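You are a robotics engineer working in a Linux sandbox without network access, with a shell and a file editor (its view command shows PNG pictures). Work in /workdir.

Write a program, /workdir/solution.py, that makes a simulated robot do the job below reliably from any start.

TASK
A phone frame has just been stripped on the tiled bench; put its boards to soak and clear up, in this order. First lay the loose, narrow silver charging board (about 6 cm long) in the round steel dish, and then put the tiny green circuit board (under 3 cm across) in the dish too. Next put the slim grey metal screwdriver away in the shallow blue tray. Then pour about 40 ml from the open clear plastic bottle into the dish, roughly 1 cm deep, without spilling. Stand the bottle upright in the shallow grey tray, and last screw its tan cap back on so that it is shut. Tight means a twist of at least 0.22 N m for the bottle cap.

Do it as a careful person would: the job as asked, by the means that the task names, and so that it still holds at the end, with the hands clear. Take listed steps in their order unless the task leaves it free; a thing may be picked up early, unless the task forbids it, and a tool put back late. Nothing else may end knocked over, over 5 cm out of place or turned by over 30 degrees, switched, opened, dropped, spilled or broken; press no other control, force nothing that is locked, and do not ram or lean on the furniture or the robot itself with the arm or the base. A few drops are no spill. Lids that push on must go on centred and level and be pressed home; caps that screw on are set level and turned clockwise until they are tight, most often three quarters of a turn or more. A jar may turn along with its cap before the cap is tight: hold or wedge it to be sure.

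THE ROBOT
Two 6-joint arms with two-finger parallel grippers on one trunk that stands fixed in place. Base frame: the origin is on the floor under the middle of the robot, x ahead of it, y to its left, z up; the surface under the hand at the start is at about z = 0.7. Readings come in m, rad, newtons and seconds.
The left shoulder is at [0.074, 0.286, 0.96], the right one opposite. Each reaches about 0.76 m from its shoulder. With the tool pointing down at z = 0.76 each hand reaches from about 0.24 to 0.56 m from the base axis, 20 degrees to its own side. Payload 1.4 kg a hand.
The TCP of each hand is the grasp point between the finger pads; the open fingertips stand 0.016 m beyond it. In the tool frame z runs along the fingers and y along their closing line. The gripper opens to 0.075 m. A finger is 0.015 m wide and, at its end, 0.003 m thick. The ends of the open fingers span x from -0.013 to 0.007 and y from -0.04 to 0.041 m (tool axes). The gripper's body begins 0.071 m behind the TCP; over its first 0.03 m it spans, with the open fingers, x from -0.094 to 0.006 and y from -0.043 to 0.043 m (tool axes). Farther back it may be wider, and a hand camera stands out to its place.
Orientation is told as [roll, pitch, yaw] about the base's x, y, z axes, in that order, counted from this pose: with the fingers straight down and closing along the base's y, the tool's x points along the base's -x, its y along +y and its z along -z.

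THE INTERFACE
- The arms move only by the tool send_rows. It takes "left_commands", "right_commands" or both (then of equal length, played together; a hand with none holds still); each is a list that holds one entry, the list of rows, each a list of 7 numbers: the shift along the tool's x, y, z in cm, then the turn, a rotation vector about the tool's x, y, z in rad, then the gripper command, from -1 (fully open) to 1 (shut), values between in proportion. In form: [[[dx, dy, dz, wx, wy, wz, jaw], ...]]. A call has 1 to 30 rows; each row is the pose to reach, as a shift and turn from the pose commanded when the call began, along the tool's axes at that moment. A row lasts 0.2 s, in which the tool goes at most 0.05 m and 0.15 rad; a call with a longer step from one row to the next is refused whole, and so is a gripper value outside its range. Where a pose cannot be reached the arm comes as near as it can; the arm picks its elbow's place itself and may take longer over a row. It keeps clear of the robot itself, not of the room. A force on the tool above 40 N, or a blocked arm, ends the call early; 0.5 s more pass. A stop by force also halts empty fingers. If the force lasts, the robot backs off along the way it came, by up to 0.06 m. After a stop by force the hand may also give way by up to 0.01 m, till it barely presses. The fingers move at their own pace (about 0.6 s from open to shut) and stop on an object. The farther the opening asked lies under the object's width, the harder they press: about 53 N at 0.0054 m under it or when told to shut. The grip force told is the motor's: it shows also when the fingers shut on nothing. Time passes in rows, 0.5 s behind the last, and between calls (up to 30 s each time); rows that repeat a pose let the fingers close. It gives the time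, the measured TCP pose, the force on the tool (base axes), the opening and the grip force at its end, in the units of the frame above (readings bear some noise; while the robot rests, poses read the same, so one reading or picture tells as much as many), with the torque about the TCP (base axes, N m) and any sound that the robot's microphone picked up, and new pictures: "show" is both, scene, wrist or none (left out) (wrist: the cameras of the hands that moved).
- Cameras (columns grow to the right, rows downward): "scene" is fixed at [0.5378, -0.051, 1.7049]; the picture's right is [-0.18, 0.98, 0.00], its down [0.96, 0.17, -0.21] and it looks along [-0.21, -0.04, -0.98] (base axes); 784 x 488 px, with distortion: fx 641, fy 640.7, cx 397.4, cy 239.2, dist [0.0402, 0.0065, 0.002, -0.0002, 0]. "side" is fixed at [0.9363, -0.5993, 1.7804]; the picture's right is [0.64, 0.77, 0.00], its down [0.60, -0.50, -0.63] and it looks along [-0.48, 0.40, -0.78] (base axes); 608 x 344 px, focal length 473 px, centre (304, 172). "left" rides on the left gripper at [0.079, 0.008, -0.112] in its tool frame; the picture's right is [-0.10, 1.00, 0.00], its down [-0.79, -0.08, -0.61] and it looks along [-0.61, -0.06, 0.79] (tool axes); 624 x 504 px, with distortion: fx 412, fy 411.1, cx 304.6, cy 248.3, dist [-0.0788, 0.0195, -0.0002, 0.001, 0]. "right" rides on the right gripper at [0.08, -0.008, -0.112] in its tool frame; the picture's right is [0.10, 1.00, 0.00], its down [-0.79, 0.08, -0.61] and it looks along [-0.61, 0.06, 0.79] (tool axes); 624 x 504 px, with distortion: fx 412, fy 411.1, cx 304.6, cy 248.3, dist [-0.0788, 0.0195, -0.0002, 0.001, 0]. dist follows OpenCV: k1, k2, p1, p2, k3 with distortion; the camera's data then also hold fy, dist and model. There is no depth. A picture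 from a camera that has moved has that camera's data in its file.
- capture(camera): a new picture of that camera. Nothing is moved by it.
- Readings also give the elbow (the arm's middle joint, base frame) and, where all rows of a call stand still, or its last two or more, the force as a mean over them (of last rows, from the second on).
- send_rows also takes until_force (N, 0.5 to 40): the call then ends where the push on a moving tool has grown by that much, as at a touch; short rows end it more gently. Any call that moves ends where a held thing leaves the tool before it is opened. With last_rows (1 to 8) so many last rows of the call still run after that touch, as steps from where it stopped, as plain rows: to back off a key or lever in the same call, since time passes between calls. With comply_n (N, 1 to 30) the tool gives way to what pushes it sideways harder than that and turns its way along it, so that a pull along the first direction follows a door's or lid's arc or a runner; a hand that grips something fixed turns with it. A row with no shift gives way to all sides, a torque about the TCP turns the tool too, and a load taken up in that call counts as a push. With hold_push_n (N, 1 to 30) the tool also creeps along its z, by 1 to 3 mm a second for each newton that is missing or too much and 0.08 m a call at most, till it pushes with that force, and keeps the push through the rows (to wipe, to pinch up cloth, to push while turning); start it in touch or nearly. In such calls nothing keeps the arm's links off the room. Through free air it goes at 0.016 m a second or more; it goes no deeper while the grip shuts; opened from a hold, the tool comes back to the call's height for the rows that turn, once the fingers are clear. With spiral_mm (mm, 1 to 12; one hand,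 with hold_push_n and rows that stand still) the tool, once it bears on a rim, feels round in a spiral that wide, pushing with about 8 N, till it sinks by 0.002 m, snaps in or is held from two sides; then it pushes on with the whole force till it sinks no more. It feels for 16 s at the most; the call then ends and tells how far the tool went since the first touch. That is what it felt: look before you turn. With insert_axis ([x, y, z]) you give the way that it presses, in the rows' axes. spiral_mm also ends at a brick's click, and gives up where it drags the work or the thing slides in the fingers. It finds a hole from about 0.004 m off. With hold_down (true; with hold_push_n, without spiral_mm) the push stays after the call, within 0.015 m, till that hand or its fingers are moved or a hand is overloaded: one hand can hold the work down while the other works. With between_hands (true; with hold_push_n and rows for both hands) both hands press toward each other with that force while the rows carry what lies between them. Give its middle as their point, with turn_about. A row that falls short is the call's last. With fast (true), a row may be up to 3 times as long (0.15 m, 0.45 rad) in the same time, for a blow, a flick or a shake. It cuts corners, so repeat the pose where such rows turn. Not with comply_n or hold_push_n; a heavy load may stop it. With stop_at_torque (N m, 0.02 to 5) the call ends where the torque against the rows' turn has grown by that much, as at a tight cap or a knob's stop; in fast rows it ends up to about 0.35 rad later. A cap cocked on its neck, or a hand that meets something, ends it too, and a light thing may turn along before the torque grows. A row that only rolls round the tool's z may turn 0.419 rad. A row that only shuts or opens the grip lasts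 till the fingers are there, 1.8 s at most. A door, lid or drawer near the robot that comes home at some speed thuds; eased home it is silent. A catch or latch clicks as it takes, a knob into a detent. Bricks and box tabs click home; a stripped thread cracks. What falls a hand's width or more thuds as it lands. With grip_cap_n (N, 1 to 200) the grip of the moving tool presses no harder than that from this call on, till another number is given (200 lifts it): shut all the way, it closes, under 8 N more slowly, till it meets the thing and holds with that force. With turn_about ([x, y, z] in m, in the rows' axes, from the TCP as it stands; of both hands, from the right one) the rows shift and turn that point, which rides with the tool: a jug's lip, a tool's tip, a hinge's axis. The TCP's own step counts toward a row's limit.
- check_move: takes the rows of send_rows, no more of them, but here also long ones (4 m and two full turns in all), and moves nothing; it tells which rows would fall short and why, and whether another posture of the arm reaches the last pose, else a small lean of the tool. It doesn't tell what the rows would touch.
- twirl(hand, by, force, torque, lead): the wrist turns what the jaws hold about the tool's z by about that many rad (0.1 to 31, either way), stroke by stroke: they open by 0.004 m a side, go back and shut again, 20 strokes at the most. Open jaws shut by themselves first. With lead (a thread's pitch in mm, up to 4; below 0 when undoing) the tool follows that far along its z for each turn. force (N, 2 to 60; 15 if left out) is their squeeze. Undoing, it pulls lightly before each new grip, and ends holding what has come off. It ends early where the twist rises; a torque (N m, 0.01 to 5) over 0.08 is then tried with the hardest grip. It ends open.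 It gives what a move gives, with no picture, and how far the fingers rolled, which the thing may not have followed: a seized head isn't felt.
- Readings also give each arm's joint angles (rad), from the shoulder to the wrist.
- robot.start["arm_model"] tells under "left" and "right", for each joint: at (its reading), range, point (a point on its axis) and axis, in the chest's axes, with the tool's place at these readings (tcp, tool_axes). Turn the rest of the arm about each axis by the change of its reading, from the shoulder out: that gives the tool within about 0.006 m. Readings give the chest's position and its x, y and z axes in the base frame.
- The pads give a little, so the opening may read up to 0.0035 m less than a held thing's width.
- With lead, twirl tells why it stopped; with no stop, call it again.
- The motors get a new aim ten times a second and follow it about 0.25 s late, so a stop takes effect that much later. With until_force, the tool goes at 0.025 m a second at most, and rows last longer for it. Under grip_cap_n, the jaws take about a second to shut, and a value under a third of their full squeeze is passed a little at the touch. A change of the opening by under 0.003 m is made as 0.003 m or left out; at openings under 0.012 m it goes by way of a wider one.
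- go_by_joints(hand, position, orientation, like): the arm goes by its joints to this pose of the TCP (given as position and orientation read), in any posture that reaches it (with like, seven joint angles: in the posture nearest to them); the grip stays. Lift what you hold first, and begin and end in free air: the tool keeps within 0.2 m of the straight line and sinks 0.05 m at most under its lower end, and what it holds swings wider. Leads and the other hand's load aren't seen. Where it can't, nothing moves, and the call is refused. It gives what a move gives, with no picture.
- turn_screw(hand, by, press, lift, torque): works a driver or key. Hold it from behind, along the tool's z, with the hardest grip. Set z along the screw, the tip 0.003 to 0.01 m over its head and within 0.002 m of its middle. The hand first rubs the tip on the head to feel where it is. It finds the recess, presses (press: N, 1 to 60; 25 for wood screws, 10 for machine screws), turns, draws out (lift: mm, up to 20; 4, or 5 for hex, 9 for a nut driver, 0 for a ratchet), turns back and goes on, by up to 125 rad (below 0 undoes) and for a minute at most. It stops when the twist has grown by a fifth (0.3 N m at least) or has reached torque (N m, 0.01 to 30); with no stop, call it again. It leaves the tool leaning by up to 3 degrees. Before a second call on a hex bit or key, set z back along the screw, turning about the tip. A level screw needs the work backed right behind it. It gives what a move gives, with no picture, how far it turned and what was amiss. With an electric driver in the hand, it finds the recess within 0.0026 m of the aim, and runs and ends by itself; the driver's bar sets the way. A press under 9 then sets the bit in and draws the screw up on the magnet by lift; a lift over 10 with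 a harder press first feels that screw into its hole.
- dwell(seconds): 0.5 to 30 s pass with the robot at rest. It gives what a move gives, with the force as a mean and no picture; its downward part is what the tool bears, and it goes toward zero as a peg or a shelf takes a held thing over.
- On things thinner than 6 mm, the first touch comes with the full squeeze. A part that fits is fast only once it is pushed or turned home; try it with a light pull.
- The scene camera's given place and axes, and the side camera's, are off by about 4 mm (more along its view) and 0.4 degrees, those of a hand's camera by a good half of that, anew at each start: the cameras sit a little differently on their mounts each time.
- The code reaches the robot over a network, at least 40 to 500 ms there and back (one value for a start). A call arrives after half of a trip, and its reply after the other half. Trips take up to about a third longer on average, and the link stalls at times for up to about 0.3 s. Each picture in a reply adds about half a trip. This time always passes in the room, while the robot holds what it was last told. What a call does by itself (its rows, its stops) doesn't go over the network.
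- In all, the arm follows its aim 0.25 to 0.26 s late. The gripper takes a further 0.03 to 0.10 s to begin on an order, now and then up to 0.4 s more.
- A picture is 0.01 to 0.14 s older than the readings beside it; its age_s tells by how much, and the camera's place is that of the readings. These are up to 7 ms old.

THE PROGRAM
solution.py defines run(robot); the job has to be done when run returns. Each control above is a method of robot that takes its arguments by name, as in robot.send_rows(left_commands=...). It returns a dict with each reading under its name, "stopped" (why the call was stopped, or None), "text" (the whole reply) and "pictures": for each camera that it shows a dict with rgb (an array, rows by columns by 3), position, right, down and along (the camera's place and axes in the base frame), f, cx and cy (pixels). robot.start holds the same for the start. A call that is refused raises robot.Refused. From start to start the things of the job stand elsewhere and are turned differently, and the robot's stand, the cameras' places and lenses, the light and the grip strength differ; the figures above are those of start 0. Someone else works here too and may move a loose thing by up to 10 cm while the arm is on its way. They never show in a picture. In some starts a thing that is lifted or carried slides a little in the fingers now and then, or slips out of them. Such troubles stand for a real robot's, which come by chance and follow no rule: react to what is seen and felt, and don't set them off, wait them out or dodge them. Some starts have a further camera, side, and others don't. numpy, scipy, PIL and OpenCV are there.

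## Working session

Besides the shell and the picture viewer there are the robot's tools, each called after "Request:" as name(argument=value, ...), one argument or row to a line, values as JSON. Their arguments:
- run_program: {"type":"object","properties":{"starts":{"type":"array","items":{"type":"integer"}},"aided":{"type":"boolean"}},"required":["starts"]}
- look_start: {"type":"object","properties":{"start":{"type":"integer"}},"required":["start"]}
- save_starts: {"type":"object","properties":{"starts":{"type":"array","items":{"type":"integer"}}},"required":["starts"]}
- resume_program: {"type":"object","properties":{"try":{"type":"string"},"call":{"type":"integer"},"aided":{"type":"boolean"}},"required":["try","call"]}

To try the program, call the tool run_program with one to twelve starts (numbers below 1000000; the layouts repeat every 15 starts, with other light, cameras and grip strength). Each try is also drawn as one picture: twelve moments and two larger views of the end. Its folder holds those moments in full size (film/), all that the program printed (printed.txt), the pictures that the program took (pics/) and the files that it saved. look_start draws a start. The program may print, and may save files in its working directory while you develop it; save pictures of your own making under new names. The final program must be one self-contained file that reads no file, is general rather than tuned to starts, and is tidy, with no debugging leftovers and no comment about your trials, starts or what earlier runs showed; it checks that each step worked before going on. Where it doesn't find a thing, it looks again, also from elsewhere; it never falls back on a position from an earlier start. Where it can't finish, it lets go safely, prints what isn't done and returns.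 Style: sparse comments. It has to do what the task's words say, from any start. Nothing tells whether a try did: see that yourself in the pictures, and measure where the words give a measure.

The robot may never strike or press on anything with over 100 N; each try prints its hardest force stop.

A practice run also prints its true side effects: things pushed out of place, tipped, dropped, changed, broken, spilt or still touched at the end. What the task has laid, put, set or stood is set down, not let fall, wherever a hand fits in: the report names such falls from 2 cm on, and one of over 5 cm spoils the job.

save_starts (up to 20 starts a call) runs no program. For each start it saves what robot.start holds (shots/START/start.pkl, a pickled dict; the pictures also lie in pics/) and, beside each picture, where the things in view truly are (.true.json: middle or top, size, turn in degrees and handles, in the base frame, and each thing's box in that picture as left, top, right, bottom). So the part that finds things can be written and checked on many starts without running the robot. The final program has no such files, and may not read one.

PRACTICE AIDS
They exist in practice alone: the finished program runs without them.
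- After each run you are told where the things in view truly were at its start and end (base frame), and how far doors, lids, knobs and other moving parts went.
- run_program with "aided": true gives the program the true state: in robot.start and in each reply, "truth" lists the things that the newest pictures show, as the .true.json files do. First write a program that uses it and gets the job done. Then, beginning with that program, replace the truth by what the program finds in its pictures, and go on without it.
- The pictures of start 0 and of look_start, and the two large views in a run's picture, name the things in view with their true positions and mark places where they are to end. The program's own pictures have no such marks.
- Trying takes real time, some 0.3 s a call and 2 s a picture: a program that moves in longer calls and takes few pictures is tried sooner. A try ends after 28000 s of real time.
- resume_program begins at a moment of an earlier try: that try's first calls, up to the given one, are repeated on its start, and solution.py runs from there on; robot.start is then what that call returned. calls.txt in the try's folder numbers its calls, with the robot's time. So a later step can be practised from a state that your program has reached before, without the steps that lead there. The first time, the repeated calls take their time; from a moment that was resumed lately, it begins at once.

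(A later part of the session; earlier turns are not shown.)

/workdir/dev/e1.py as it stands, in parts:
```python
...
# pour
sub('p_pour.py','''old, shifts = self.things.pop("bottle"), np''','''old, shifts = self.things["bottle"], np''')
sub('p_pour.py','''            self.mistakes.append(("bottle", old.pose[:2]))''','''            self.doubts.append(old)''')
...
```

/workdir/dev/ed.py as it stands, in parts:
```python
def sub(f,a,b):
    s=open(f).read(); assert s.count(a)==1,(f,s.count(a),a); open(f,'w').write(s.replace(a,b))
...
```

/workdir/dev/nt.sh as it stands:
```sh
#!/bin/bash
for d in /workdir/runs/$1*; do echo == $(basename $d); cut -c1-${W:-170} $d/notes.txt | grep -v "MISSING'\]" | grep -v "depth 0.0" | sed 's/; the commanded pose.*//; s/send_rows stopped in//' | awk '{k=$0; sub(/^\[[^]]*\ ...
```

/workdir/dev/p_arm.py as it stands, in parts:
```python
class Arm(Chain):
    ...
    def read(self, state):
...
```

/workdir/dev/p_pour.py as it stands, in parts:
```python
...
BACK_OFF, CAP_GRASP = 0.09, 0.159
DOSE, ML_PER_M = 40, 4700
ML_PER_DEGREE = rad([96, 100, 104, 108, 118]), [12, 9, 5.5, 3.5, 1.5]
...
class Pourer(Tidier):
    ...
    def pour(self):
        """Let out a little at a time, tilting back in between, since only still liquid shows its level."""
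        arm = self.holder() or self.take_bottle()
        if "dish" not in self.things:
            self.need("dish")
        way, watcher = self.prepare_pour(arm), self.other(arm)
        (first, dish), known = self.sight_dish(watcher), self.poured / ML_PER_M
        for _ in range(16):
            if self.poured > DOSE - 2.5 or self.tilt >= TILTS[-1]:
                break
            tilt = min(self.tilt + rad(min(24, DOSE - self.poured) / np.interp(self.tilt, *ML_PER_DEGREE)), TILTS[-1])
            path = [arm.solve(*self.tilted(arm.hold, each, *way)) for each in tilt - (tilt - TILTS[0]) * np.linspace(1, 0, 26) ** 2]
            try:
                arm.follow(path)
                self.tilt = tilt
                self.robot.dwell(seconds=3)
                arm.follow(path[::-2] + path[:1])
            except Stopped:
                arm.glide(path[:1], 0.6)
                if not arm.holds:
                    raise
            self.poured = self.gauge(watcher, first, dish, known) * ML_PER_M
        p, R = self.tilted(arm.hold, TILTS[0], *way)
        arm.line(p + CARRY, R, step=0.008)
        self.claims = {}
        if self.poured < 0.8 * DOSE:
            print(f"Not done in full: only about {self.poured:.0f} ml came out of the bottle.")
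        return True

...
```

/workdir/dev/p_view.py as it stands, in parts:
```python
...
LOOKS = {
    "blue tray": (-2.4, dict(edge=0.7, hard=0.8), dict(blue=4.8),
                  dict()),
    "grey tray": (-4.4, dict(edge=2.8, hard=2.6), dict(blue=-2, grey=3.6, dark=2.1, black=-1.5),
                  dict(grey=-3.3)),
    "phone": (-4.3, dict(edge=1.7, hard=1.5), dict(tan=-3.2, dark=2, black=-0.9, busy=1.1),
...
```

```bash
cd /workdir/dev; X="look |held |lies|picked|calib|refused" W=170 ./nt.sh 058
```

```text
== 058_start247
[112 316s] bottle err [-4.7  1.4]  dz 3.2
[115 319s] bottle err [-5.6  1.3]  dz 1.7
[129 347s] check_move None ['every row is in reach']
[161 443s] depth 2.7 tilt 100.3 ml 13
[163 445s] depth 2.9 tilt 100.3 ml 14
[168 461s] depth 7.3 tilt 103.0 ml 34
[170 463s] depth 7.3 tilt 103.0 ml 34
[175 478s] depth 8.2 tilt 103.9 ml 39
[177 481s] depth 8.4 tilt 103.9 ml 39
[190 507s] bottle err [-2.5  2.2]  dz 4.3
[190 507s] stood [('bottle', [0.254, -0.16, 0.78], 0, 173.0), ('grey tray', [0.256, -0.158, 0.712], 0, 76.0)]
[202 536s] bottle err [-1.8 -0.3]  dz 1.3
[206 542s] bottle err [-1.9  0.2]  dz 0.9
[213 556s] seated cap-bottle [0.0, 0.0, 73.0] yaw b 173.0 c-b 135.0 tilts 0 0 [ 1.8 -0.  14.4]
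[218 569s] twist 100..-100 at -99 m 0.04 z -19.7 cap-bottle [0.0, 0.0, 71.0] yaw b 170.0 c-b 298.0 tilts 0 0
[224 581s] bottle err [-2.1  0. ]  dz 2.5
[233 596s] across err [-3.4  0. ] 
[236 599s] across err [-2.7  0. ] 
[246 612s] twist -68..-105 at -104 m 0.13 z -12.8 cap-bottle [0.0, 0.0, 71.0] yaw b 169.0 c-b 261.0 tilts 1 0
[254 625s] twist -68..-105 at -102 m 0.43 z -11.5 cap-bottle [0.0, 0.0, 70.0] yaw b 168.0 c-b 228.0 tilts 0 0
[261 636s]  row 4 (right hand): the torque grew by the amount asked
[263 636s] twist -68..-105 at -73 m 0.03 z -11.3 cap-bottle [1.0, 0.0, 70.0] yaw b 167.0 c-b 225.0 tilts 1 0
[264 637s]  row 4 (right hand): the torque grew by the amount asked
[266 637s] twist -73..-105 at -74 m 0.02 z -11.2 cap-bottle [1.0, 0.0, 70.0] yaw b 166.0 c-b 225.0 tilts 1 1
[273 650s] bottle err [-3.7  0.4]  dz 2.1
[274 650s] tight True cap-bottle [0.0, 0.0, 70.0] yaw b 166.0 c-b 225.0 tilts 0 0
== 058_start263
[48 144s] dragged ('charger', 'dish')
[60 182s] dragged ('charger', 'dish')
[78 229s] survey ['charger err [-239.5 -300. ] 27.0']
[118 349s] bottle err [-3.4 -7.6]  dz -0.5
[121 353s] bottle err [-3.6 -6.8]  dz -0.3
[134 378s] check_move None ['every row is in reach']
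[171 492s] depth 4.5 tilt 103.0 ml 21
[173 494s] depth 4.4 tilt 103.0 ml 21
[178 510s] depth 8.0 tilt 106.1 ml 38
[180 512s] depth 8.0 tilt 106.1 ml 38
[194 542s] bottle err [ -1.3 -10. ]  dz 1.2
[194 542s] stood [('bottle', [0.349, -0.109, 0.78], 0, 128.0), ('grey tray', [0.352, -0.109, 0.712], 0, -23.0)]
[208 576s] bottle err [ 1.1 -5.8]  dz 1.4
[212 582s] bottle err [ 1.1 -5.5]  dz 2.0
[219 597s] seated cap-bottle [1.0, -1.0, 76.0] yaw b 128.0 c-b 156.0 tilts 1 0 [ 2.4  0.  14.8]
[224 610s] twist 100..-100 at -100 m 0.06 z -22.2 cap-bottle [0.0, 0.0, 71.0] yaw b 124.0 c-b 321.0 tilts 0 0
[230 623s] bottle err [ 0.7 -6.8]  dz 2.8
[235 634s] across err [-2.2 -7.4] 
[238 637s] across err [-2.7 -7.6] 
[253 657s] twist -53..-105 at -104 m 0.16 z -11.1 cap-bottle [0.0, 1.0, 70.0] yaw b 123.0 c-b 270.0 tilts 0 0
[258 669s]  row 8 (right hand): the torque grew by the amount asked
[260 669s] twist -53..-105 at -77 m 0.03 z -12.7 cap-bottle [0.0, 1.0, 70.0] yaw b 121.0 c-b 247.0 tilts 0 0
[261 671s]  row 4 (right hand): the torque grew by the amount asked
[263 671s] twist -77..-105 at -78 m -0.04 z -12.8 cap-bottle [1.0, 0.0, 70.0] yaw b 119.0 c-b 248.0 tilts 1 1
[270 684s] bottle err [-0.7 -5.4]  dz 2.0
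[271 684s] tight True cap-bottle [0.0, 0.0, 70.0] yaw b 119.0 c-b 248.0 tilts 0 0
== 058_start267
[73 206s] dragged ('chip', 'dish')
[114 317s] bottle err [-9.1 -2.9]  dz 0.5
[117 320s] bottle err [-9. -3.]  dz 0.1
[129 345s] >>> Trying again: the dish is not under the bottle.
[139 373s] check_move None ['every row is in reach']
[181 497s] depth 4.5 tilt 106.8 ml 21
[183 499s] depth 4.5 tilt 106.8 ml 21
[188 514s] depth 8.2 tilt 111.4 ml 38
[190 517s] depth 8.2 tilt 111.4 ml 38
[204 546s] bottle err [-4.6 -6.2]  dz 0.6
[204 546s] stood [('bottle', [0.308, -0.141, 0.78], 0, -92.0), ('grey tray', [0.305, -0.16, 0.712], 0, -10.0)]
[218 574s] bottle err [-3.5 -0.3]  dz 2.1
[222 580s] bottle err [-3.4 -0.6]  dz 2.3
[229 594s] seated cap-bottle [0.0, 0.0, 73.0] yaw b -93.0 c-b 120.0 tilts 0 0 [ 2.7  0.  13.8]
[234 606s] twist 100..-100 at -100 m 0.08 z -21.9 cap-bottle [0.0, 0.0, 71.0] yaw b -96.0 c-b 283.0 tilts 0 0
[240 618s] bottle err [-4.4 -0.9]  dz 2.2
[246 629s] across err [-4.1 -0.9] 
[249 631s] across err [-4.  -0.9] 
[261 646s] twist -60..-105 at -105 m 0.08 z -12.3 cap-bottle [0.0, 0.0, 71.0] yaw b -96.0 c-b 239.0 tilts 0 0
[269 660s]  row 9 (right hand): the torque grew by the amount asked
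[271 660s] twist -60..-105 at -90 m 0.00 z -14.7 cap-bottle [0.0, 0.0, 70.0] yaw b -97.0 c-b 210.0 tilts 0 0
[272 662s]  row 3 (right hand): the torque grew by the amount asked
[274 662s] twist -90..-105 at -91 m 0.00 z -14.6 cap-bottle [1.0, 1.0, 70.0] yaw b -98.0 c-b 210.0 tilts 0 0
[281 674s] bottle err [-4.4  0.6]  dz 2.8
[282 674s] tight True cap-bottle [0.0, 0.0, 70.0] yaw b -98.0 c-b 210.0 tilts 0 0
== 058_start272
[61 169s] survey ['charger err [-167.5   87.5] 41.0']
[101 287s] bottle err [-3.6 -4. ]  dz -0.9
[104 290s] bottle err [-4.2 -3.5]  dz -1.2
[117 316s] check_move None ['every row is in reach']
[124 333s] depth 0.7 tilt 90.0 ml 3
[154 426s] depth 3.4 tilt 103.0 ml 16
[156 428s] depth 3.4 tilt 103.0 ml 16
[161 443s] depth 7.8 tilt 106.8 ml 37
[163 445s] depth 7.8 tilt 106.8 ml 37
[168 461s] depth 8.7 tilt 107.6 ml 41
[170 463s] depth 8.5 tilt 107.6 ml 40
[184 492s] bottle err [-2.6 -7. ]  dz 1.6
[184 492s] stood [('bottle', [0.404, -0.224, 0.78], 0, -152.0), ('grey tray', [0.407, -0.229, 0.712], 0, -73.0)]
[196 522s] bottle err [-1.9 -4.3]  dz 2.3
[200 528s] bottle err [-0.7 -4.3]  dz 1.3
[207 542s] seated cap-bottle [1.0, -2.0, 73.0] yaw b -150.0 c-b 49.0 tilts 1 1 [ 1.8  0.  14.6]
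[212 554s] twist 100..-100 at -100 m 0.05 z -22.1 cap-bottle [-1.0, 1.0, 71.0] yaw b -163.0 c-b 222.0 tilts 1 1
[218 566s] bottle err [-1.2 -3.6]  dz 1.5
[227 582s] across err [-1.1 -3.5] 
[230 585s] across err [-2.5 -4.7] 
[239 602s]  row 23 (right hand): the torque grew by the amount asked
[241 602s] twist -7..-105 at -92 m 0.03 z -15.5 cap-bottle [0.0, 0.0, 70.0] yaw b -165.0 c-b 140.0 tilts 0 0
[242 604s]  row 4 (right hand): the torque grew by the amount asked
[244 604s] twist -92..-105 at -93 m 0.07 z -15.2 cap-bottle [1.0, 1.0, 71.0] yaw b -166.0 c-b 140.0 tilts 0 0
[251 616s] bottle err [-1.6 -2.9]  dz 0.5
[252 616s] tight True cap-bottle [0.0, 0.0, 70.0] yaw b -143.0 c-b 140.0 tilts 0 0
```

```bash
cd /workdir/dev; cat p_view.py
```

```text
def rounded(length, width, radius):
    arcs = np.linspace(0, np.pi / 2, 9) + np.arange(4)[:, None] * np.pi / 2
    corners = np.array([[1, 1], [-1, 1], [-1, -1], [1, -1]]) * [length / 2 - radius, width / 2 - radius]
    return (corners[:, None] + radius * heading(arcs)[..., :2]).reshape(-1, 2)


def disc(radius):
    return rounded(2 * radius, 2 * radius, radius)


def along(line, count):
    """Evenly spaced points of a polyline, and its directions there."""
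    way = np.r_[0, np.cumsum(norm(np.diff(line, axis=0), axis=1) + 1e-9)]
    at = (np.arange(count) + 0.5) / count * way[-1]
    before, points, after = (np.column_stack([np.interp(at + d, way, c) for c in line.T]) for d in (-3e-4, 0, 3e-4))
    return points, (after - before) / norm(after - before, axis=1)[:, None]


class Shape:
    """An outline, the height at which it shows, and the turn after which it looks the same."""

    def __init__(self, outline, height, period, taper=None, tall=0.0, wall=0.0):
        self.outline, self.height, self.period = np.array(outline, float), height, rad(period)
        self.taper, self.wall, self.top = taper, wall, max(height, tall)
        self.levels = np.array([0.1, 0.4, 0.7]) * tall if tall else [height]
        self.radius = norm(self.outline, axis=1).max()
        self.step = 0.003 if self.radius > 0.06 else 0.002 if tall else 0.0015
        self.half = int((self.radius + 0.016) / self.step)
        closed = np.c_[self.outline, np.zeros(len(self.outline))][np.r_[:len(self.outline), 0]]
        self.points, self.tangents = along(closed, int(np.clip(self.radius * 1600, 48, 100)))
        self.normals = np.cross(self.tangents, UP)

    @functools.cache
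    def stamps(self, yaw):
        """Kernels that average over the outline's directions, its inside and its surroundings."""
        M, size = turn_about(UP, yaw)[:2].T, (2 * self.half + 1,) * 2
        rim, body = np.zeros(size, complex), np.zeros(size, np.uint8)
        points, normals, weights = self.points, self.normals, np.ones(len(self.points)) / len(self.points)
        length, width = self.outline.max(0)
        if length > 3 * width:
            # A slim thing's sides end with it, unlike a joint between tiles.
            x, y = grid(np.outer([-1, 1], length + np.linspace(0.004, 0.014, 8)), [-width, width])
            points, normals = np.r_[points, np.c_[x, y, 0 * x]], np.r_[normals, heading(0 * x + np.pi / 2)]
            weights = np.r_[weights, 0 * x - 0.7 / len(x)]
        np.add.at(rim, tuple(np.int32(np.round(points @ M / self.step + self.half)).T), (normals @ M @ [1, 1j]) ** 2 * weights)
        cv2.fillPoly(body, [np.int32((self.outline @ M[:2] / self.step + self.half)[:, ::-1] * 16)], 1, shift=4)
        depth = (cv2.distanceTransform(body, cv2.DIST_L2, 5) - cv2.distanceTransform(1 - body, cv2.DIST_L2, 5)) * self.step
        inside, around = depth > min(0.004, depth.max() / 3), (depth < -0.005) & (depth > -0.014)
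        return [np.float32(kernel) for kernel in (rim.real, rim.imag, inside / inside.sum(), around / around.sum())]


CHIP = [(12.6, -12.3), (14.2, 5.9), (10.8, 11.5), (-8.2, 12.3), (-13.4, 4.3), (-14.2, -1.3), (-8.4, -1.5), (-7.4, -7.7), (0.6, -11.3)]
DRIVER = [(-49.5, -4.2), (17, -4.2), (21.5, -2.8), (30.5, -2.2), (30.5, -0.8), (49.5, -0.8)]
BOTTLE = np.array([(35.1, 0, 50), (35.1, 0, 103), (28, 0, 118), (12.2, 0, 133), (12.2, 0, 156)]) / 1000
SHAPES = {
    "blue tray": Shape(rounded(0.1889, 0.1291, 0.012), 0.0234, 180, taper=0.0043, wall=0.007),
    "grey tray": Shape(rounded(0.1883, 0.1285, 0.012), 0.0234, 180, taper=0.0043, wall=0.007),
    "phone": Shape(rounded(0.1494, 0.0717, 0.0096), 0.0044, 180, taper=0),
    "dish": Shape(disc(0.0433), 0.0318, 0, wall=0.007),
    "can": Shape(disc(0.027), 0.02, 0, tall=0.14),
    "bottle": Shape(disc(0.0355), 0.02, 0, tall=0.156),
    "chip": Shape(np.array(CHIP) / 1000, 0.001, 360),
    "cap": Shape(disc(0.016), 0.022, 0, taper=0),
    "charger": Shape(rounded(0.062, 0.016, 0.003), 0.002, 180),
    "screwdriver": Shape(np.array(DRIVER + [(x, -y) for x, y in DRIVER[::-1]]) / 1000, 0.004, 360),
}
#LOOKS
LOOKS = {
    "blue tray": (-2.4, dict(edge=0.7, hard=0.8), dict(blue=4.8),
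                  dict()),
    "grey tray": (-4.4, dict(edge=2.8, hard=2.6), dict(blue=-2, grey=3.6, dark=2.1, black=-1.5),
                  dict(grey=-3.3)),
    "phone": (-4.3, dict(edge=1.7, hard=1.5), dict(tan=-3.2, dark=2, black=-0.9, busy=1.1),
              dict(tan=4.1, bright=-2.5, hidden=1.6)),
    "dish": (-6.4, dict(edge=2.6, hard=3.7), dict(grey=2.2, tan=-1.2, bright=1.8, busy=3.1, hidden=1.3),
             dict(grey=-1.5, hidden=1.8)),
    "can": (-6.9, dict(edge=3.8, hard=3.6), dict(tan=0.9, green=-2.2, red=0.8, sharp=6.5),
            dict(green=-2.9, dark=0.8, black=-2, sharp=2.1, hidden=1.5)),
    "bottle": (-2.3, dict(edge=4.8, hard=2.7), dict(grey=2.2, tan=-1.9, black=-1.6),
               dict(grey=-2.7, tan=2.5, black=-2, busy=-0.6, sharp=-1.4, hidden=-2.3)),
    "chip": (-2.4, dict(edge=3.2), dict(grey=-0.9, green=2.5, sharp=0.9),
             dict(tan=-2, busy=-1.9)),
    "cap": (-2.6, dict(edge=4.5, hard=2.9), dict(tan=1, dark=-3.2, busy=-1, hidden=-1.2),
            dict(tan=-2.3, dark=1.8, black=-2.9, busy=-1.6, hidden=-1.1)),
    "charger": (-2.7, dict(edge=1.1, hard=3.1), dict(grey=2.7, tan=-2.1, dark=-9.8, busy=3.3, sharp=2),
                dict(blue=-5.2, grey=-6.4, bright=-4.5, busy=-7, hidden=-3.9)),
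    "screwdriver": (-4.5, dict(edge=2.1), dict(grey=2.3, tan=-4, dark=5.1, bright=1.9, black=-3.1, sharp=2.5),
                    dict(grey=-5.6, tan=-2, dark=-6.7, black=-5, busy=4.2, hidden=-6.9)),
}
#END


def ramp(value, low, high):
    return np.clip((value - low) / (high - low), 0, 1)


class View:
    """A picture as log brightness, blueness and greenness, with the pose of its camera."""

    MIX = np.array([[0.33, 0.34, 0.33], [-1, 0, 1], [-0.5, 1, -0.5]], np.float32)

    def __init__(self, picture):
        light = np.log(cv2.GaussianBlur(picture["rgb"].astype(np.float32), (0, 0), 0.7) + 10)
        self.image = light @ self.MIX.T
        self.free = np.ones(light.shape[:2], np.uint8)
        self.focus = np.array([picture["f"], picture.get("fy", picture["f"])])
        self.centre = np.array([picture["cx"], picture["cy"]])
        self.dist = np.array(picture.get("dist", np.zeros(5)))
        self.t = np.array(picture["position"], float)
        self.R = nearest_rotation(np.column_stack([picture["right"], picture["down"], picture["along"]]))
        self.given, self.arm, self.matches = (self.t, self.R), None, []
        self.noise, self.spread = np.zeros(6), np.repeat([0.005, rad(0.45)], 3)
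        cv2.rectangle(self.free, (0, 0), self.free.shape[::-1], 0, 7)
        self.place()

    def tint(self):
        """The bench's colour in this picture."""
        pixels = self.project(np.moveaxis(np.mgrid[0.25:0.7:0.005, -0.45:0.45:0.005, BENCH:BENCH + 0.1], 0, -1)[:, :, 0])
        colours = self.sample(pixels)[self.shows(pixels)]
        colours = colours[colours[:, 1] <= np.percentile(colours[:, 1], 60)] if len(colours) else np.zeros((1, 3))
        return np.float32([np.percentile(colours[:, 0], 75), *np.median(colours[:, 1:], 0)])

    def place(self):
        self.t, self.R = self.given[0] + self.noise[:3], turn(self.noise[3:]) @ self.given[1]

    def project(self, points):
        c = (points - self.t) @ self.R
        x, y = np.moveaxis(np.clip(c[..., :2] / np.maximum(c[..., 2:], 1e-3), -1.3, 1.3), -1, 0)
        k1, k2, p1, p2, k3 = self.dist
        r = x * x + y * y
        scale = 1 + r * (k1 + r * (k2 + r * k3))
        bent = [x * scale + 2 * p1 * x * y + p2 * (r + 2 * x * x), y * scale + 2 * p2 * x * y + p1 * (r + 2 * y * y)]
        return np.stack(bent, -1) * self.focus + self.centre

    def shows(self, pixels):
        return map_coordinates(self.free, [pixels[..., 1], pixels[..., 0]], order=0) > 0

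    def sample(self, pixels, image=None):
        u = pixels.astype(np.float32)
        image = self.image if image is None else image
        return cv2.remap(image, u[..., 0], u[..., 1], cv2.INTER_LINEAR, borderMode=cv2.BORDER_REPLICATE)

    def cover(self, mask, points, margin, value=0):
        hull = cv2.convexHull(np.int32(np.round(self.project(points))))
        cv2.fillConvexPoly(mask, hull, value)
        return cv2.polylines(mask, [hull], True, 0, 2 * margin + 1)

    def hide(self, centres, radii):
        for pixel, radius in zip(self.project(centres), radii * self.focus[0] / ((centres - self.t) @ self.R[:, 2])):
            cv2.circle(self.free, np.int32(pixel), int(radius) + 3, 0, -1)

    def slopes(self, points, shift):
        return (self.project(points + shift * 1e-4) - self.project(points)) / 1e-4

    def match(self, points, tangents, reach, polarity=None):
        """Which of the points have an edge within reach pixels, that edge's pixel, and its normal."""
        pixels, way = self.project(points), self.slopes(points, tangents)
        way /= norm(way, axis=1)[:, None] + 1e-9
        normals, steps = way[:, ::-1] * [1, -1], np.arange(-reach - 0.75, reach + 0.8, 0.25)
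        lines = pixels[:, None] + steps[:, None] * normals[:, None]
        profile = sum(self.sample(lines + side * way[:, None]) for side in (-1.5, 0, 1.5)) / 3
        change = profile[:, 6:] - profile[:, :-6]
        strength = norm(change, axis=2) if polarity is None else change @ polarity
        peak = np.pad((strength[:, 1:-1] >= strength[:, 2:]) & (strength[:, 1:-1] >= strength[:, :-2]), [(0, 0), (1, 1)])
        strength = strength * peak
        best = (strength * np.exp(-0.5 * (steps[3:-3] / reach) ** 2)).argmax(1)
        rows = np.arange(len(points))
        good = (strength[rows, best] > 0.03) & self.shows(pixels) & self.shows(lines[rows, best + 3])
        return good, lines[rows, best + 3][good], normals[good]

    def misfit(self, points, pixels, normals):
        """Distances to matched edges in pixels, and their change for a shift of the points."""
        gain = np.stack([(self.slopes(points, axis) * normals).sum(1) for axis in np.eye(3)], 1)
        return ((self.project(points) - pixels) * normals).sum(1), gain

    def without(self, things):
        """The usable pixels, less these things; a tray's floor stays."""
        free = self.free.copy()
        for thing in things:
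            shape = thing.shape
            rims = [thing.carry(shape.points + UP * z) for z in (0, shape.top)]
            if ((np.vstack(rims) - self.t) @ self.R[:, 2]).min() < 0.01:
                continue
            clear = np.ones_like(free)
            self.cover(clear, np.vstack(rims), 3)
            if "tray" in thing.name:
                inner = [thing.carry(shape.points - shape.normals * 0.008 + UP * z) for z in (0, shape.top)]
                clear |= np.bitwise_and(*[self.cover(np.zeros_like(free), rim, 1, 1) for rim in inner])
            free &= clear
        return free

    def bench_front(self):
        """The x at which the bench begins: the farthest of the strong steps that run right across."""
        x = np.arange(0.14, 0.42, 0.002)
        pixels = self.project(np.dstack(np.broadcast_arrays(x[:, None], np.arange(-0.3, 0.4, 0.004), BENCH)))
        plan = median_filter(self.sample(pixels), (9, 1, 1))
        steps = np.ma.median(np.ma.array(norm(plan[4:] - plan[:-4], axis=2), mask=~self.shows(pixels[2:-2])), 1).filled(0)
        return x[2:-2][steps > 0.75 * steps.max()].max() - 0.002

    def cues(self, low, high, z, step, free):
        """Cue maps of the level plane at height z, rows along x and columns along y."""
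        x, y = np.meshgrid(*(np.arange(a, b, step) for a, b in zip(low, high)), indexing="ij")
        pixels = self.project(np.dstack([x, y, np.full(x.shape, z)]))
        seen = self.sample(pixels, free) > 0
        if seen.sum() < 200:
            return None
        zoom = np.median(norm(np.diff(pixels, axis=1), axis=2)[seen[:, 1:]])
        plan = self.sample(pixels, cv2.GaussianBlur(self.image, (0, 0), max(zoom * 0.4, 0.1)))
        shade, blue, green = np.moveaxis(plan - self.tint, 2, 0)
        slope = (cv2.Sobel(plan, -1, 0, 1) + 1j * cv2.Sobel(plan, -1, 1, 0)) / 8
        edge = slope[..., 0] ** 2 + 0.5 * slope[..., 1] ** 2 + slope[..., 2] ** 2
        grain = 9 * np.median(abs(edge[seen]))
        faint, sharp = (edge / (abs(edge) + max(min(grain, 0.03 ** 2), least ** 2)) for least in (0.014, 0.05))
        level = np.uint8(np.clip(np.where(seen, shade, np.median(shade[seen])) * 60 + 180, 0, 255))
        light = shade + 3 - cv2.medianBlur(level, int(0.025 / step) * 2 + 1) / 60
        maps = dict(blue=ramp(blue, 0.6, 1.0), grey=ramp(blue, 0.05, 0.2) - ramp(blue, 0.6, 1.0), tan=ramp(-blue, 0, 0.12),
                    green=ramp(green, 0.03, 0.14) * ramp(-blue, -0.6, -0.4), red=ramp(-green, 0.2, 0.4),
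                    dark=ramp(-light, 0.08, 0.5), bright=ramp(light, 0.05, 0.3), black=ramp(-shade, 0.5, 1.1),
                    busy=abs(faint), sharp=abs(sharp), hidden=0 * light, edge=faint, hard=sharp)
        return {name: np.where(seen, m, name == "hidden") for name, m in maps.items()}, np.dstack([x, y])

    def scores(self, name, low, high, free, front=0.0):
        """For each place in the box, how well the thing fits there, and its pose; what lies off the bench does not count."""
        shape, (bias, rim, inside, around) = SHAPES[name], LOOKS[name]
        pad, layers = shape.half * shape.step, 0
        for z in shape.levels:
            found = self.cues(np.subtract(low, pad), np.add(high, pad), BENCH + z, shape.step, free)
            if found is None:
                return np.array([-9.0]), np.zeros((1, 3))
            maps, places = found
            edge, body, ring = (sum(weight * maps[cue] for cue, weight in cues.items()) + 0 * maps["busy"] for cues in (rim, inside, around))
            ring = np.where(places[..., 0] > front + 0.005, ring, np.median(ring[maps["hidden"] == 0]))
            layers += np.float32([edge.real, edge.imag, body, ring]) / len(shape.levels)
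        best, yaws = np.full(places.shape[:2], -99.0), np.zeros(places.shape[:2])
        for yaw in np.linspace(0, shape.period, int(shape.period * shape.radius / shape.step / 2.6) + 1, endpoint=False):
            score = sum(cv2.filter2D(layer, -1, kernel) for layer, kernel in zip(layers, shape.stamps(yaw)))
            yaws[score > best], best = yaw, np.maximum(score, best)
        best -= 9 * ramp(front - places[..., 0], -0.008, 0.016)
        core = np.s_[shape.half:-shape.half, shape.half:-shape.half]
        return best[core].ravel() + bias, np.dstack([places, yaws])[core].reshape(-1, 3)


FINGER_EDGE = np.array([[-32.5, -0.5, -25], [-5.9, -0.5, 12.5], [6.5, -0.5, 12.5], [6.5, 2, 12.5], [6.5, 6.6, -13.6], [6.5, 19.9, -45]]) / 1000
FINGER_BULK = np.vstack([FINGER_EDGE, [[-0.056, 0, -0.058], [0.0065, 0.024, -0.058]]])


def finger(points, side, width):
    return (points + [0, width / 2, 0]) * [1, side, 1]


class HandView(View):
    """A picture from a hand's camera, placed by the arm's calibration."""

    def __init__(self, picture, arm):
        self.q, self.play, self.width = arm.q, arm.play, arm.width
        super().__init__(picture)
        self.arm, self.spread = arm, np.repeat([0.0004, rad(0.06)], 3)
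        self.place()
        for side in (-1, 1):
            self.cover(self.free, self.tcp + finger(FINGER_BULK, side, self.width) @ self.axes.T, 6)
        self.free[int(0.73 * len(self.free)):] = 0

    def place(self):
        arm = self.arm
        if arm:
            p, R, A, P = arm.forward(self.q + arm.error(self.q, self.play))
            holder = R @ turn(arm.twist)
            eye, self.axes = holder @ arm.eye, turn(self.noise[3:]) @ holder
            self.t, self.R = p + eye + arm.shift + self.noise[:3], self.axes @ arm.lens
            self.tcp = self.t - self.axes @ arm.eye
            joints, zero = np.vstack([np.cross(A, p + eye - P).T, A.T]), np.zeros((3, 6))
            self.moves = np.hstack([joints - np.vstack([arm.home, zero]), joints * arm.load(self.q),
                                    np.vstack([np.cross(R.T, eye).T, R]), np.eye(6, 3)])
```

```bash
cd /workdir/dev; python - <<'E'
from ed import *
sub('p_view.py','''dict(blue=4.8),
                  dict()),''','''dict(blue=4.8), {}),''')
sub('p_view.py','#LOOKS\n','# A bias, and the weights of the cues along the outline, inside it and around it.\n')
sub('p_view.py','#END\n','')
sub('p_pour.py','DOSE, ML_PER_M = 40, 4700','DOSE, ML_PER_M = 40, 4600')
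sub('p_pour.py','self.poured > DOSE - 2.5','self.poured > DOSE - 2')
sub('p_pour.py','''        if self.poured < 0.8 * DOSE:
            print(f"Not done in full: only about {self.poured:.0f} ml came out of the bottle.")
''','''        verdict = "Poured" if abs(self.poured - DOSE) < 0.25 * DOSE else f"Not done as asked: instead of {DOSE} ml, poured"
        print(f"{verdict} about {self.poured:.0f} ml.")
''')
E
cat > fin.sh <<'E'
#!/bin/bash
cd /workdir/dev; ./mk.sh p_kin.py p_arm.py p_view.py p_world.py p_plan.py p_eyes.py p_job.py p_pour.py p_cap.py p_run.py; python -m pyflakes ../solution.py; python -c "import ast;ast.parse(open('../solution.py').read())"; wc ../solution.py; md5sum ../solution.py
E
chmod +x fin.sh; ./fin.sh; grep -n "#" ../solution.py; awk 'length>140' ../solution.py | wc -l
```

```text
 1647 10496 85714 ../solution.py
c35b6c260413c35e6fd66539f09b7faf  ../solution.py
141:    # Joint offsets, sag under load, twist of the camera's mount, shift of the base.
252:            # A stop on torque takes its axis from the first row.
340:            # A slim thing's sides end with it, unlike a joint between tiles.
366:# A bias, and the weights of the cues along the outline, inside it and around it.
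771:            # Pictures tell least about where along its length it lies.
780:# Centre, half size and corner radius of the robot's crossbar and shoulders, and of what bounds its work space, from the bench's front.
1015:# Spots to pinch a thing at are x, y, heading in degrees, width and cost. The chip is too thin for a leaning hand,
1016:# and the fingers stop just under its width, since a harder pinch can shoot it away.
1063:        # A fingertip that sinks beyond the bench's front catches on it.
1419:            # A resting arm creeps.
1480:# The cap's way onto the neck: outward and up from the mouth (mm), tilt (degrees), and mm a row.
6
python3.13: No module named pyflakes
```

Request:
run_program(
  starts=[1005,1006,1007,1008,1009,1010],
)

```text
start 1005: the program ran to its end; ended at 651 s after 264 calls; force stops 0; side effects: none; picture: runs/059_start1005/film.png
truly, at the start (base frame, m): charging board middle [0.334, 0.073, 0.702], turned 14.0 degrees; dish top [0.529, -0.134, 0.704], turned 172.0 degrees; small circuit board middle [0.327, 0.174, 0.701], turned -60.0 degrees; steel alcohol dish middle [0.529, -0.134, 0.716], turned 172.0 degrees; grey precision screwdriver middle [0.443, 0.214, 0.704], turned 33.0 degrees; board tray top [0.505, 0.061, 0.702], turned 6.0 degrees; alcohol bottle middle [0.611, -0.286, 0.778], turned 104.0 degrees; scrap tray top [0.363, -0.298, 0.702], turned -175.0 degrees; grey scrap tray middle [0.363, -0.298, 0.712], turned -175.0 degrees; bottle cap middle [0.39, -0.06, 0.711], turned -90.0 degrees; blue board tray middle [0.505, 0.061, 0.712], turned 6.0 degrees; stripped phone frame middle [0.65, -0.1, 0.703], turned -90.0 degrees; foil tape strip middle [0.634, -0.062, 0.702], turned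 -90.0 degrees
truly, at the end (base frame, m): charging board middle [0.527, -0.135, 0.706], turned 10.0 degrees; dish top [0.529, -0.134, 0.704], turned 172.0 degrees; small circuit board middle [0.526, -0.128, 0.708], turned 119.0 degrees; steel alcohol dish middle [0.529, -0.134, 0.716], turned 172.0 degrees; grey precision screwdriver middle [0.499, 0.065, 0.706], turned 30.0 degrees; board tray top [0.505, 0.061, 0.702], turned 6.0 degrees; alcohol bottle middle [0.347, -0.307, 0.78], turned 59.0 degrees; scrap tray top [0.363, -0.298, 0.702], turned -175.0 degrees; bottle cap middle [0.347, -0.307, 0.85], turned 37.0 degrees; grey scrap tray middle [0.363, -0.298, 0.712], turned -175.0 degrees
truly, parts that move: foil tape tail turns from 0 (shut) to 100 (open) degrees: -0.2 at the start, -0.2 to -0.2 on the way, -0.2 at the end; foil tape tail turns from 0 (shut) to 100 (open) degrees: 0.2 at the start, 0.2 to 0.2 on the way, 0.2 at the end; near board catch slides from 0 (shut) to 1 (open) mm: -0 at the start, -0 to -0 on the way, -0 at the end; far board catch slides from 0 (shut) to 1 (open) mm: -0 at the start, -0 to -0 on the way, -0 at the end; foil tape tail turns from 0 (shut) to 100 (open) degrees: -0.2 at the start, -0.2 to -0.2 on the way, -0.2 at the end
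Poured about 38 ml.

start 1006: the program ran to its end; ended at 629 s after 247 calls; force stops 0; side effects: none; picture: runs/059_start1006/film.png
truly, at the start (base frame, m): charging board middle [0.343, 0.184, 0.702], turned 65.0 degrees; dish top [0.42, 0.032, 0.704], turned -11.0 degrees; small circuit board middle [0.289, 0.127, 0.701], turned 68.0 degrees; steel alcohol dish middle [0.42, 0.032, 0.716], turned -11.0 degrees; grey precision screwdriver middle [0.245, 0.183, 0.704], turned -8.0 degrees; board tray top [0.47, 0.19, 0.702], turned -90.0 degrees; alcohol bottle middle [0.565, -0.203, 0.778], turned 98.0 degrees; scrap tray top [0.374, -0.211, 0.702], turned 143.0 degrees; bottle cap middle [0.29, -0.01, 0.711], turned -90.0 degrees; blue board tray middle [0.47, 0.19, 0.712], turned -90.0 degrees; grey scrap tray middle [0.374, -0.211, 0.712], turned 143.0 degrees; foil tape strip middle [0.534, -0.012, 0.702], turned -90.0 degrees; empty red can middle [0.516, 0.404, 0.768], turned -132.0 degrees; foil tape tail middle [0.554, -0.012, 0.702], turned to -0.2 degrees (shut 0.0, open 100.0); foil tape tail middle [0.57, -0.012, 0.702], turned to 0.2 degrees (shut 0.0, open 100.0); stripped phone frame middle [0.55, -0.05, 0.703], turned -90.0 degrees
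truly, at the end (base frame, m): charging board middle [0.424, 0.038, 0.706], turned 40.0 degrees; dish top [0.417, 0.034, 0.704], turned -9.0 degrees; small circuit board middle [0.414, 0.033, 0.708], turned 73.0 degrees; steel alcohol dish middle [0.417, 0.034, 0.716], turned -9.0 degrees; grey precision screwdriver middle [0.47, 0.188, 0.706], turned 70.0 degrees; board tray top [0.47, 0.19, 0.702], turned -90.0 degrees; alcohol bottle middle [0.36, -0.207, 0.78], turned 146.0 degrees; scrap tray top [0.374, -0.211, 0.702], turned 143.0 degrees; bottle cap middle [0.36, -0.207, 0.85], turned 38.0 degrees; empty red can middle [0.516, 0.404, 0.768], turned -132.0 degrees; grey scrap tray middle [0.374, -0.211, 0.712], turned 143.0 degrees; narrow charger lead tip middle [0.543, -0.493, 0.703], turned 179.0 degrees; blue board tray middle [0.47, 0.19, 0.712], turned -90.0 degrees; sponge middle [0.38, -0.758, 0.716]
truly, parts that move: foil tape tail turns from 0 (shut) to 100 (open) degrees: -0.2 at the start, -0.2 to -0.2 on the way, -0.2 at the end; foil tape tail turns from 0 (shut) to 100 (open) degrees: 0.2 at the start, 0.2 to 0.2 on the way, 0.2 at the end; far board catch slides from 0 (shut) to 1 (open) mm: -0 at the start, -0 to -0 on the way, -0 at the end; near board catch slides from 0 (shut) to 1 (open) mm: -0 at the start, -0 to -0 on the way, -0 at the end; foil tape tail turns from 0 (shut) to 100 (open) degrees: -0.2 at the start, -0.2 to -0.2 on the way, -0.2 at the end; white box flap turns from -170 (shut) to 0 (open) degrees: 0 at the start, 0 to 0 on the way, 0 at the end
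Trying again: the left arm was stopped: stopped in row 4 (left hand): the held thing left the tool; the commanded pose is now the measured one.
Poured about 41 ml.

start 1007: the program ran to its end; ended at 714 s after 275 calls; force stops 0; side effects: none; picture: runs/059_start1007/film.png
truly, at the start (base frame, m): charging board middle [0.277, 0.058, 0.702], turned -78.0 degrees; dish top [0.441, -0.006, 0.704], turned 129.0 degrees; small circuit board middle [0.31, 0.193, 0.701], turned 140.0 degrees; steel alcohol dish middle [0.441, -0.006, 0.716], turned 129.0 degrees; grey precision screwdriver middle [0.35, 0.237, 0.704], turned -20.0 degrees; board tray top [0.52, 0.19, 0.702], turned -90.0 degrees; alcohol bottle middle [0.586, -0.181, 0.778], turned 163.0 degrees; scrap tray top [0.407, -0.229, 0.702], turned -73.0 degrees; bottle cap middle [0.34, -0.01, 0.711], turned -90.0 degrees; grey scrap tray middle [0.407, -0.229, 0.712], turned -73.0 degrees; blue board tray middle [0.52, 0.19, 0.712], turned -90.0 degrees; foil tape strip middle [0.584, -0.012, 0.702], turned -90.0 degrees; stripped phone frame middle [0.6, -0.05, 0.703], turned -90.0 degrees; foil tape tail middle [0.604, -0.012, 0.702], turned to -0.2 degrees (shut 0.0, open 100.0); empty red can middle [0.566, 0.404, 0.768], turned -132.0 degrees; foil tape tail middle [0.62, -0.012, 0.702], turned to 0.2 degrees (shut 0.0, open 100.0)
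truly, at the end (base frame, m): charging board middle [0.4, 0.024, 0.706], turned -22.0 degrees; dish top [0.409, 0.022, 0.704], turned 147.0 degrees; small circuit board middle [0.407, 0.021, 0.707], turned 99.0 degrees; steel alcohol dish middle [0.409, 0.022, 0.716], turned 147.0 degrees; grey precision screwdriver middle [0.514, 0.199, 0.706], turned -70.0 degrees; board tray top [0.52, 0.19, 0.702], turned -90.0 degrees; alcohol bottle middle [0.4, -0.217, 0.78], turned -140.0 degrees; scrap tray top [0.407, -0.229, 0.702], turned -73.0 degrees; bottle cap middle [0.4, -0.217, 0.85], turned 89.0 degrees; grey scrap tray middle [0.407, -0.229, 0.712], turned -73.0 degrees; empty red can middle [0.566, 0.404, 0.768], turned -132.0 degrees
truly, parts that move: foil tape tail turns from 0 (shut) to 100 (open) degrees: -0.2 at the start, -0.2 to -0.2 on the way, -0.2 at the end; foil tape tail turns from 0 (shut) to 100 (open) degrees: 0.2 at the start, 0.2 to 0.2 on the way, 0.2 at the end; far board catch slides from 0 (shut) to 1 (open) mm: -0 at the start, -0 to -0 on the way, -0 at the end; near board catch slides from 0 (shut) to 1 (open) mm: -0 at the start, -0 to -0 on the way, -0 at the end; curved tweezers arm turns from 0 (shut) to 4 (open) degrees: -0 at the start, -0 to -0 on the way, -0 at the end; pliers handle turns from 0 (shut) to 38 (open) degrees: 0 at the start, 0 to 0 on the way, 0 at the end; foil tape tail turns from 0 (shut) to 100 (open) degrees: -0.2 at the start, -0.2 to -0.2 on the way, -0.2 at the end
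Trying again: the right arm was stopped: stopped in row 12 (right hand): the held thing left the tool; the commanded pose is now the measured one.
Trying again: the dish is not under the bottle.
Poured about 40 ml.

start 1008: the program ran to its end; ended at 755 s after 271 calls; force stops 0; side effects: none; picture: runs/059_start1008/film.png
truly, at the start (base frame, m): charging board middle [0.374, 0.064, 0.702], turned -70.0 degrees; dish top [0.479, 0.01, 0.704], turned -144.0 degrees; small circuit board middle [0.272, 0.097, 0.701], turned 152.0 degrees; steel alcohol dish middle [0.479, 0.01, 0.716], turned -144.0 degrees; grey precision screwdriver middle [0.275, 0.33, 0.704], turned -80.0 degrees; board tray top [0.52, 0.19, 0.702], turned -90.0 degrees; alcohol bottle middle [0.591, -0.24, 0.778], turned 148.0 degrees; scrap tray top [0.34, -0.18, 0.702], turned 108.0 degrees; grey scrap tray middle [0.34, -0.18, 0.712], turned 108.0 degrees; bottle cap middle [0.34, -0.01, 0.711], turned -90.0 degrees; blue board tray middle [0.52, 0.19, 0.712], turned -90.0 degrees; empty red can middle [0.566, 0.404, 0.768], turned -132.0 degrees; foil tape strip middle [0.584, -0.012, 0.702], turned -90.0 degrees; foil tape tail middle [0.604, -0.012, 0.702], turned to -0.2 degrees (shut 0.0, open 100.0); stripped phone frame middle [0.6, -0.05, 0.703], turned -90.0 degrees; foil tape tail middle [0.62, -0.012, 0.702], turned to 0.2 degrees (shut 0.0, open 100.0)
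truly, at the end (base frame, m): charging board middle [0.482, 0.007, 0.706], turned -39.0 degrees; dish top [0.479, 0.01, 0.704], turned -144.0 degrees; small circuit board middle [0.475, 0.011, 0.708], turned 116.0 degrees; steel alcohol dish middle [0.479, 0.01, 0.716], turned -144.0 degrees; grey precision screwdriver middle [0.518, 0.194, 0.706], turned -110.0 degrees; board tray top [0.52, 0.19, 0.702], turned -90.0 degrees; alcohol bottle middle [0.328, -0.177, 0.78], turned -160.0 degrees; scrap tray top [0.341, -0.18, 0.702], turned 108.0 degrees; bottle cap middle [0.328, -0.177, 0.85], turned 58.0 degrees; grey scrap tray middle [0.341, -0.18, 0.712], turned 108.0 degrees; empty red can middle [0.566, 0.404, 0.768], turned -132.0 degrees
truly, parts that move: foil tape tail turns from 0 (shut) to 100 (open) degrees: -0.2 at the start, -0.2 to -0.2 on the way, -0.2 at the end; foil tape tail turns from 0 (shut) to 100 (open) degrees: 0.2 at the start, 0.2 to 0.2 on the way, 0.2 at the end; near board catch slides from 0 (shut) to 1 (open) mm: -0 at the start, -0 to -0 on the way, -0 at the end; far board catch slides from 0 (shut) to 1 (open) mm: -0 at the start, -0 to -0 on the way, -0 at the end; foil tape tail turns from 0 (shut) to 100 (open) degrees: -0.2 at the start, -0.2 to -0.2 on the way, -0.2 at the end
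Trying again: the left arm was stopped: stopped in row 8 (left hand): the held thing left the tool; the commanded pose is now the measured one.
Poured about 39 ml.

start 1009: the program ran to its end; ended at 651 s after 256 calls; force stops 0; side effects: none; picture: runs/059_start1009/film.png
truly, at the start (base frame, m): charging board middle [0.351, 0.145, 0.702], turned 121.0 degrees; dish top [0.449, 0.091, 0.704], turned 64.0 degrees; small circuit board middle [0.324, 0.197, 0.701], turned 99.0 degrees; steel alcohol dish middle [0.449, 0.091, 0.716], turned 64.0 degrees; grey precision screwdriver middle [0.38, 0.282, 0.704], turned 151.0 degrees; board tray top [0.52, 0.29, 0.702], turned -90.0 degrees; alcohol bottle middle [0.587, -0.184, 0.778], turned 6.0 degrees; scrap tray top [0.382, -0.128, 0.702], turned 18.0 degrees; bottle cap middle [0.34, 0.09, 0.711], turned -90.0 degrees; grey scrap tray middle [0.382, -0.128, 0.712], turned 18.0 degrees; blue board tray middle [0.52, 0.29, 0.712], turned -90.0 degrees; foil tape strip middle [0.584, 0.088, 0.702], turned -90.0 degrees; foil tape tail middle [0.604, 0.088, 0.702], turned to -0.2 degrees (shut 0.0, open 100.0); foil tape tail middle [0.62, 0.088, 0.702], turned to 0.2 degrees (shut 0.0, open 100.0); stripped phone frame middle [0.6, 0.05, 0.703], turned -90.0 degrees; empty red can middle [0.566, 0.504, 0.768], turned -132.0 degrees
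truly, at the end (base frame, m): charging board middle [0.449, 0.09, 0.706], turned 140.0 degrees; dish top [0.45, 0.09, 0.704], turned 64.0 degrees; small circuit board middle [0.451, 0.096, 0.708], turned 79.0 degrees; steel alcohol dish middle [0.45, 0.09, 0.716], turned 64.0 degrees; grey precision screwdriver middle [0.515, 0.297, 0.706], turned 110.0 degrees; board tray top [0.519, 0.29, 0.702], turned -90.0 degrees; alcohol bottle middle [0.374, -0.115, 0.78], turned 56.0 degrees; scrap tray top [0.382, -0.128, 0.702], turned 17.0 degrees; bottle cap middle [0.374, -0.115, 0.85], turned -13.0 degrees; sponge middle [0.43, -0.658, 0.716]; empty red can middle [0.566, 0.504, 0.768], turned -132.0 degrees; blue phone cover middle [0.325, -0.745, 0.711], turned 0.0 degrees; blue donor phone middle [0.325, -0.745, 0.706], turned 0.0 degrees; blue board tray middle [0.519, 0.29, 0.712], turned -90.0 degrees; donor phone screen middle [0.325, -0.745, 0.701], slid to 0.0001 (shut 0.0, open 0.001); grey scrap tray middle [0.382, -0.128, 0.712], turned 17.0 degrees
truly, parts that move: foil tape tail turns from 0 (shut) to 100 (open) degrees: -0.2 at the start, -0.2 to -0.2 on the way, -0.2 at the end; foil tape tail turns from 0 (shut) to 100 (open) degrees: 0.2 at the start, 0.2 to 0.2 on the way, 0.2 at the end; far board catch slides from 0 (shut) to 1 (open) mm: -0 at the start, -0 to -0 on the way, -0 at the end; near board catch slides from 0 (shut) to 1 (open) mm: -0 at the start, -0 to -0 on the way, -0 at the end; curved tweezers arm turns from 0 (shut) to 4 (open) degrees: -0 at the start, -0 to -0 on the way, -0 at the end; foil tape tail turns from 0 (shut) to 100 (open) degrees: -0.2 at the start, -0.2 to -0.2 on the way, -0.2 at the end; donor phone screen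 slides from 0 (shut) to 1 (open) mm: 0.1 at the start, 0.1 to 0.1 on the way, 0.1 at the end
Poured about 32 ml.

start 1010: the program ran to its end; ended at 657 s after 252 calls; force stops 0; side effects: none; picture: runs/059_start1010/film.png
truly, at the start (base frame, m): charging board middle [0.41, 0.084, 0.702], turned -163.0 degrees; dish top [0.435, -0.01, 0.704], turned 87.0 degrees; small circuit board middle [0.259, 0.103, 0.701], turned 40.0 degrees; steel alcohol dish middle [0.435, -0.01, 0.716], turned 87.0 degrees; grey precision screwdriver middle [0.362, 0.28, 0.704], turned -155.0 degrees; board tray top [0.52, 0.19, 0.702], turned -90.0 degrees; alcohol bottle middle [0.628, -0.363, 0.778], turned 97.0 degrees; scrap tray top [0.355, -0.263, 0.702], turned 58.0 degrees; grey scrap tray middle [0.355, -0.263, 0.712], turned 58.0 degrees; bottle cap middle [0.34, -0.01, 0.711], turned -90.0 degrees; blue board tray middle [0.52, 0.19, 0.712], turned -90.0 degrees; foil tape strip middle [0.584, -0.012, 0.702], turned -90.0 degrees; foil tape tail middle [0.604, -0.012, 0.702], turned to -0.2 degrees (shut 0.0, open 100.0); stripped phone frame middle [0.6, -0.05, 0.703], turned -90.0 degrees; foil tape tail middle [0.62, -0.012, 0.702], turned to 0.2 degrees (shut 0.0, open 100.0); empty red can middle [0.566, 0.404, 0.768], turned -132.0 degrees
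truly, at the end (base frame, m): charging board middle [0.437, -0.01, 0.706], turned 160.0 degrees; dish top [0.435, -0.01, 0.704], turned 87.0 degrees; small circuit board middle [0.444, -0.01, 0.708], turned 1.0 degrees; steel alcohol dish middle [0.435, -0.01, 0.716], turned 87.0 degrees; grey precision screwdriver middle [0.52, 0.189, 0.706], turned -110.0 degrees; board tray top [0.52, 0.19, 0.702], turned -90.0 degrees; alcohol bottle middle [0.338, -0.26, 0.78], turned 160.0 degrees; scrap tray top [0.355, -0.263, 0.702], turned 58.0 degrees; bottle cap middle [0.338, -0.26, 0.85], turned -13.0 degrees; grey scrap tray middle [0.355, -0.263, 0.712], turned 58.0 degrees; empty red can middle [0.566, 0.404, 0.768], turned -132.0 degrees
truly, parts that move: foil tape tail turns from 0 (shut) to 100 (open) degrees: -0.2 at the start, -0.2 to -0.2 on the way, -0.2 at the end; foil tape tail turns from 0 (shut) to 100 (open) degrees: 0.2 at the start, 0.2 to 0.2 on the way, 0.2 at the end; foil tape tail turns from 0 (shut) to 100 (open) degrees: -0.2 at the start, -0.2 to -0.2 on the way, -0.2 at the end; near board catch slides from 0 (shut) to 1 (open) mm: -0 at the start, -0 to -0 on the way, -0 at the end; far board catch slides from 0 (shut) to 1 (open) mm: -0 at the start, -0 to -0 on the way, -0 at the end
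Poured about 38 ml.
```

```bash
cd /workdir/runs; ls 059_start1007 059_start1007/pics | head -20; sed -n 100,135p 059_start1007/calls.txt | cut -c1-220
```

```text
059_start1007:
calls.txt
film
film.png
pics
printed.txt
solution.py

059_start1007/pics:
000_left.json
000_left.png
000_right.json
000_right.png
000_scene.json
000_scene.png
000_side.json
000_side.png
004_scene.json
004_scene.png
007_left.json
100 288.8 s send_rows
101 291.0 s send_rows
102 292.4 s send_rows
103 294.7 s send_rows
104 299.1 s send_rows
105 299.3 s capture
106 307.2 s capture
107 316.5 s send_rows
108 317.6 s send_rows
109 317.7 s capture
110 319.4 s send_rows
111 320.7 s send_rows
112 320.8 s capture
113 322.0 s send_rows
114 323.1 s send_rows
115 324.1 s send_rows
116 325.1 s send_rows
117 326.2 s send_rows
118 329.2 s send_rows
119 330.9 s send_rows
120 332.5 s send_rows
121 334.5 s send_rows
122 341.3 s send_rows
123 342.4 s send_rows
124 347.5 s send_rows
125 347.6 s capture
126 348.9 s send_rows
127 353.8 s send_rows
128 360.2 s send_rows
129 361.6 s send_rows
130 361.8 s capture
131 371.6 s send_rows
132 373.1 s send_rows
133 377.4 s send_rows
134 377.5 s capture
135 377.7 s check_move
```

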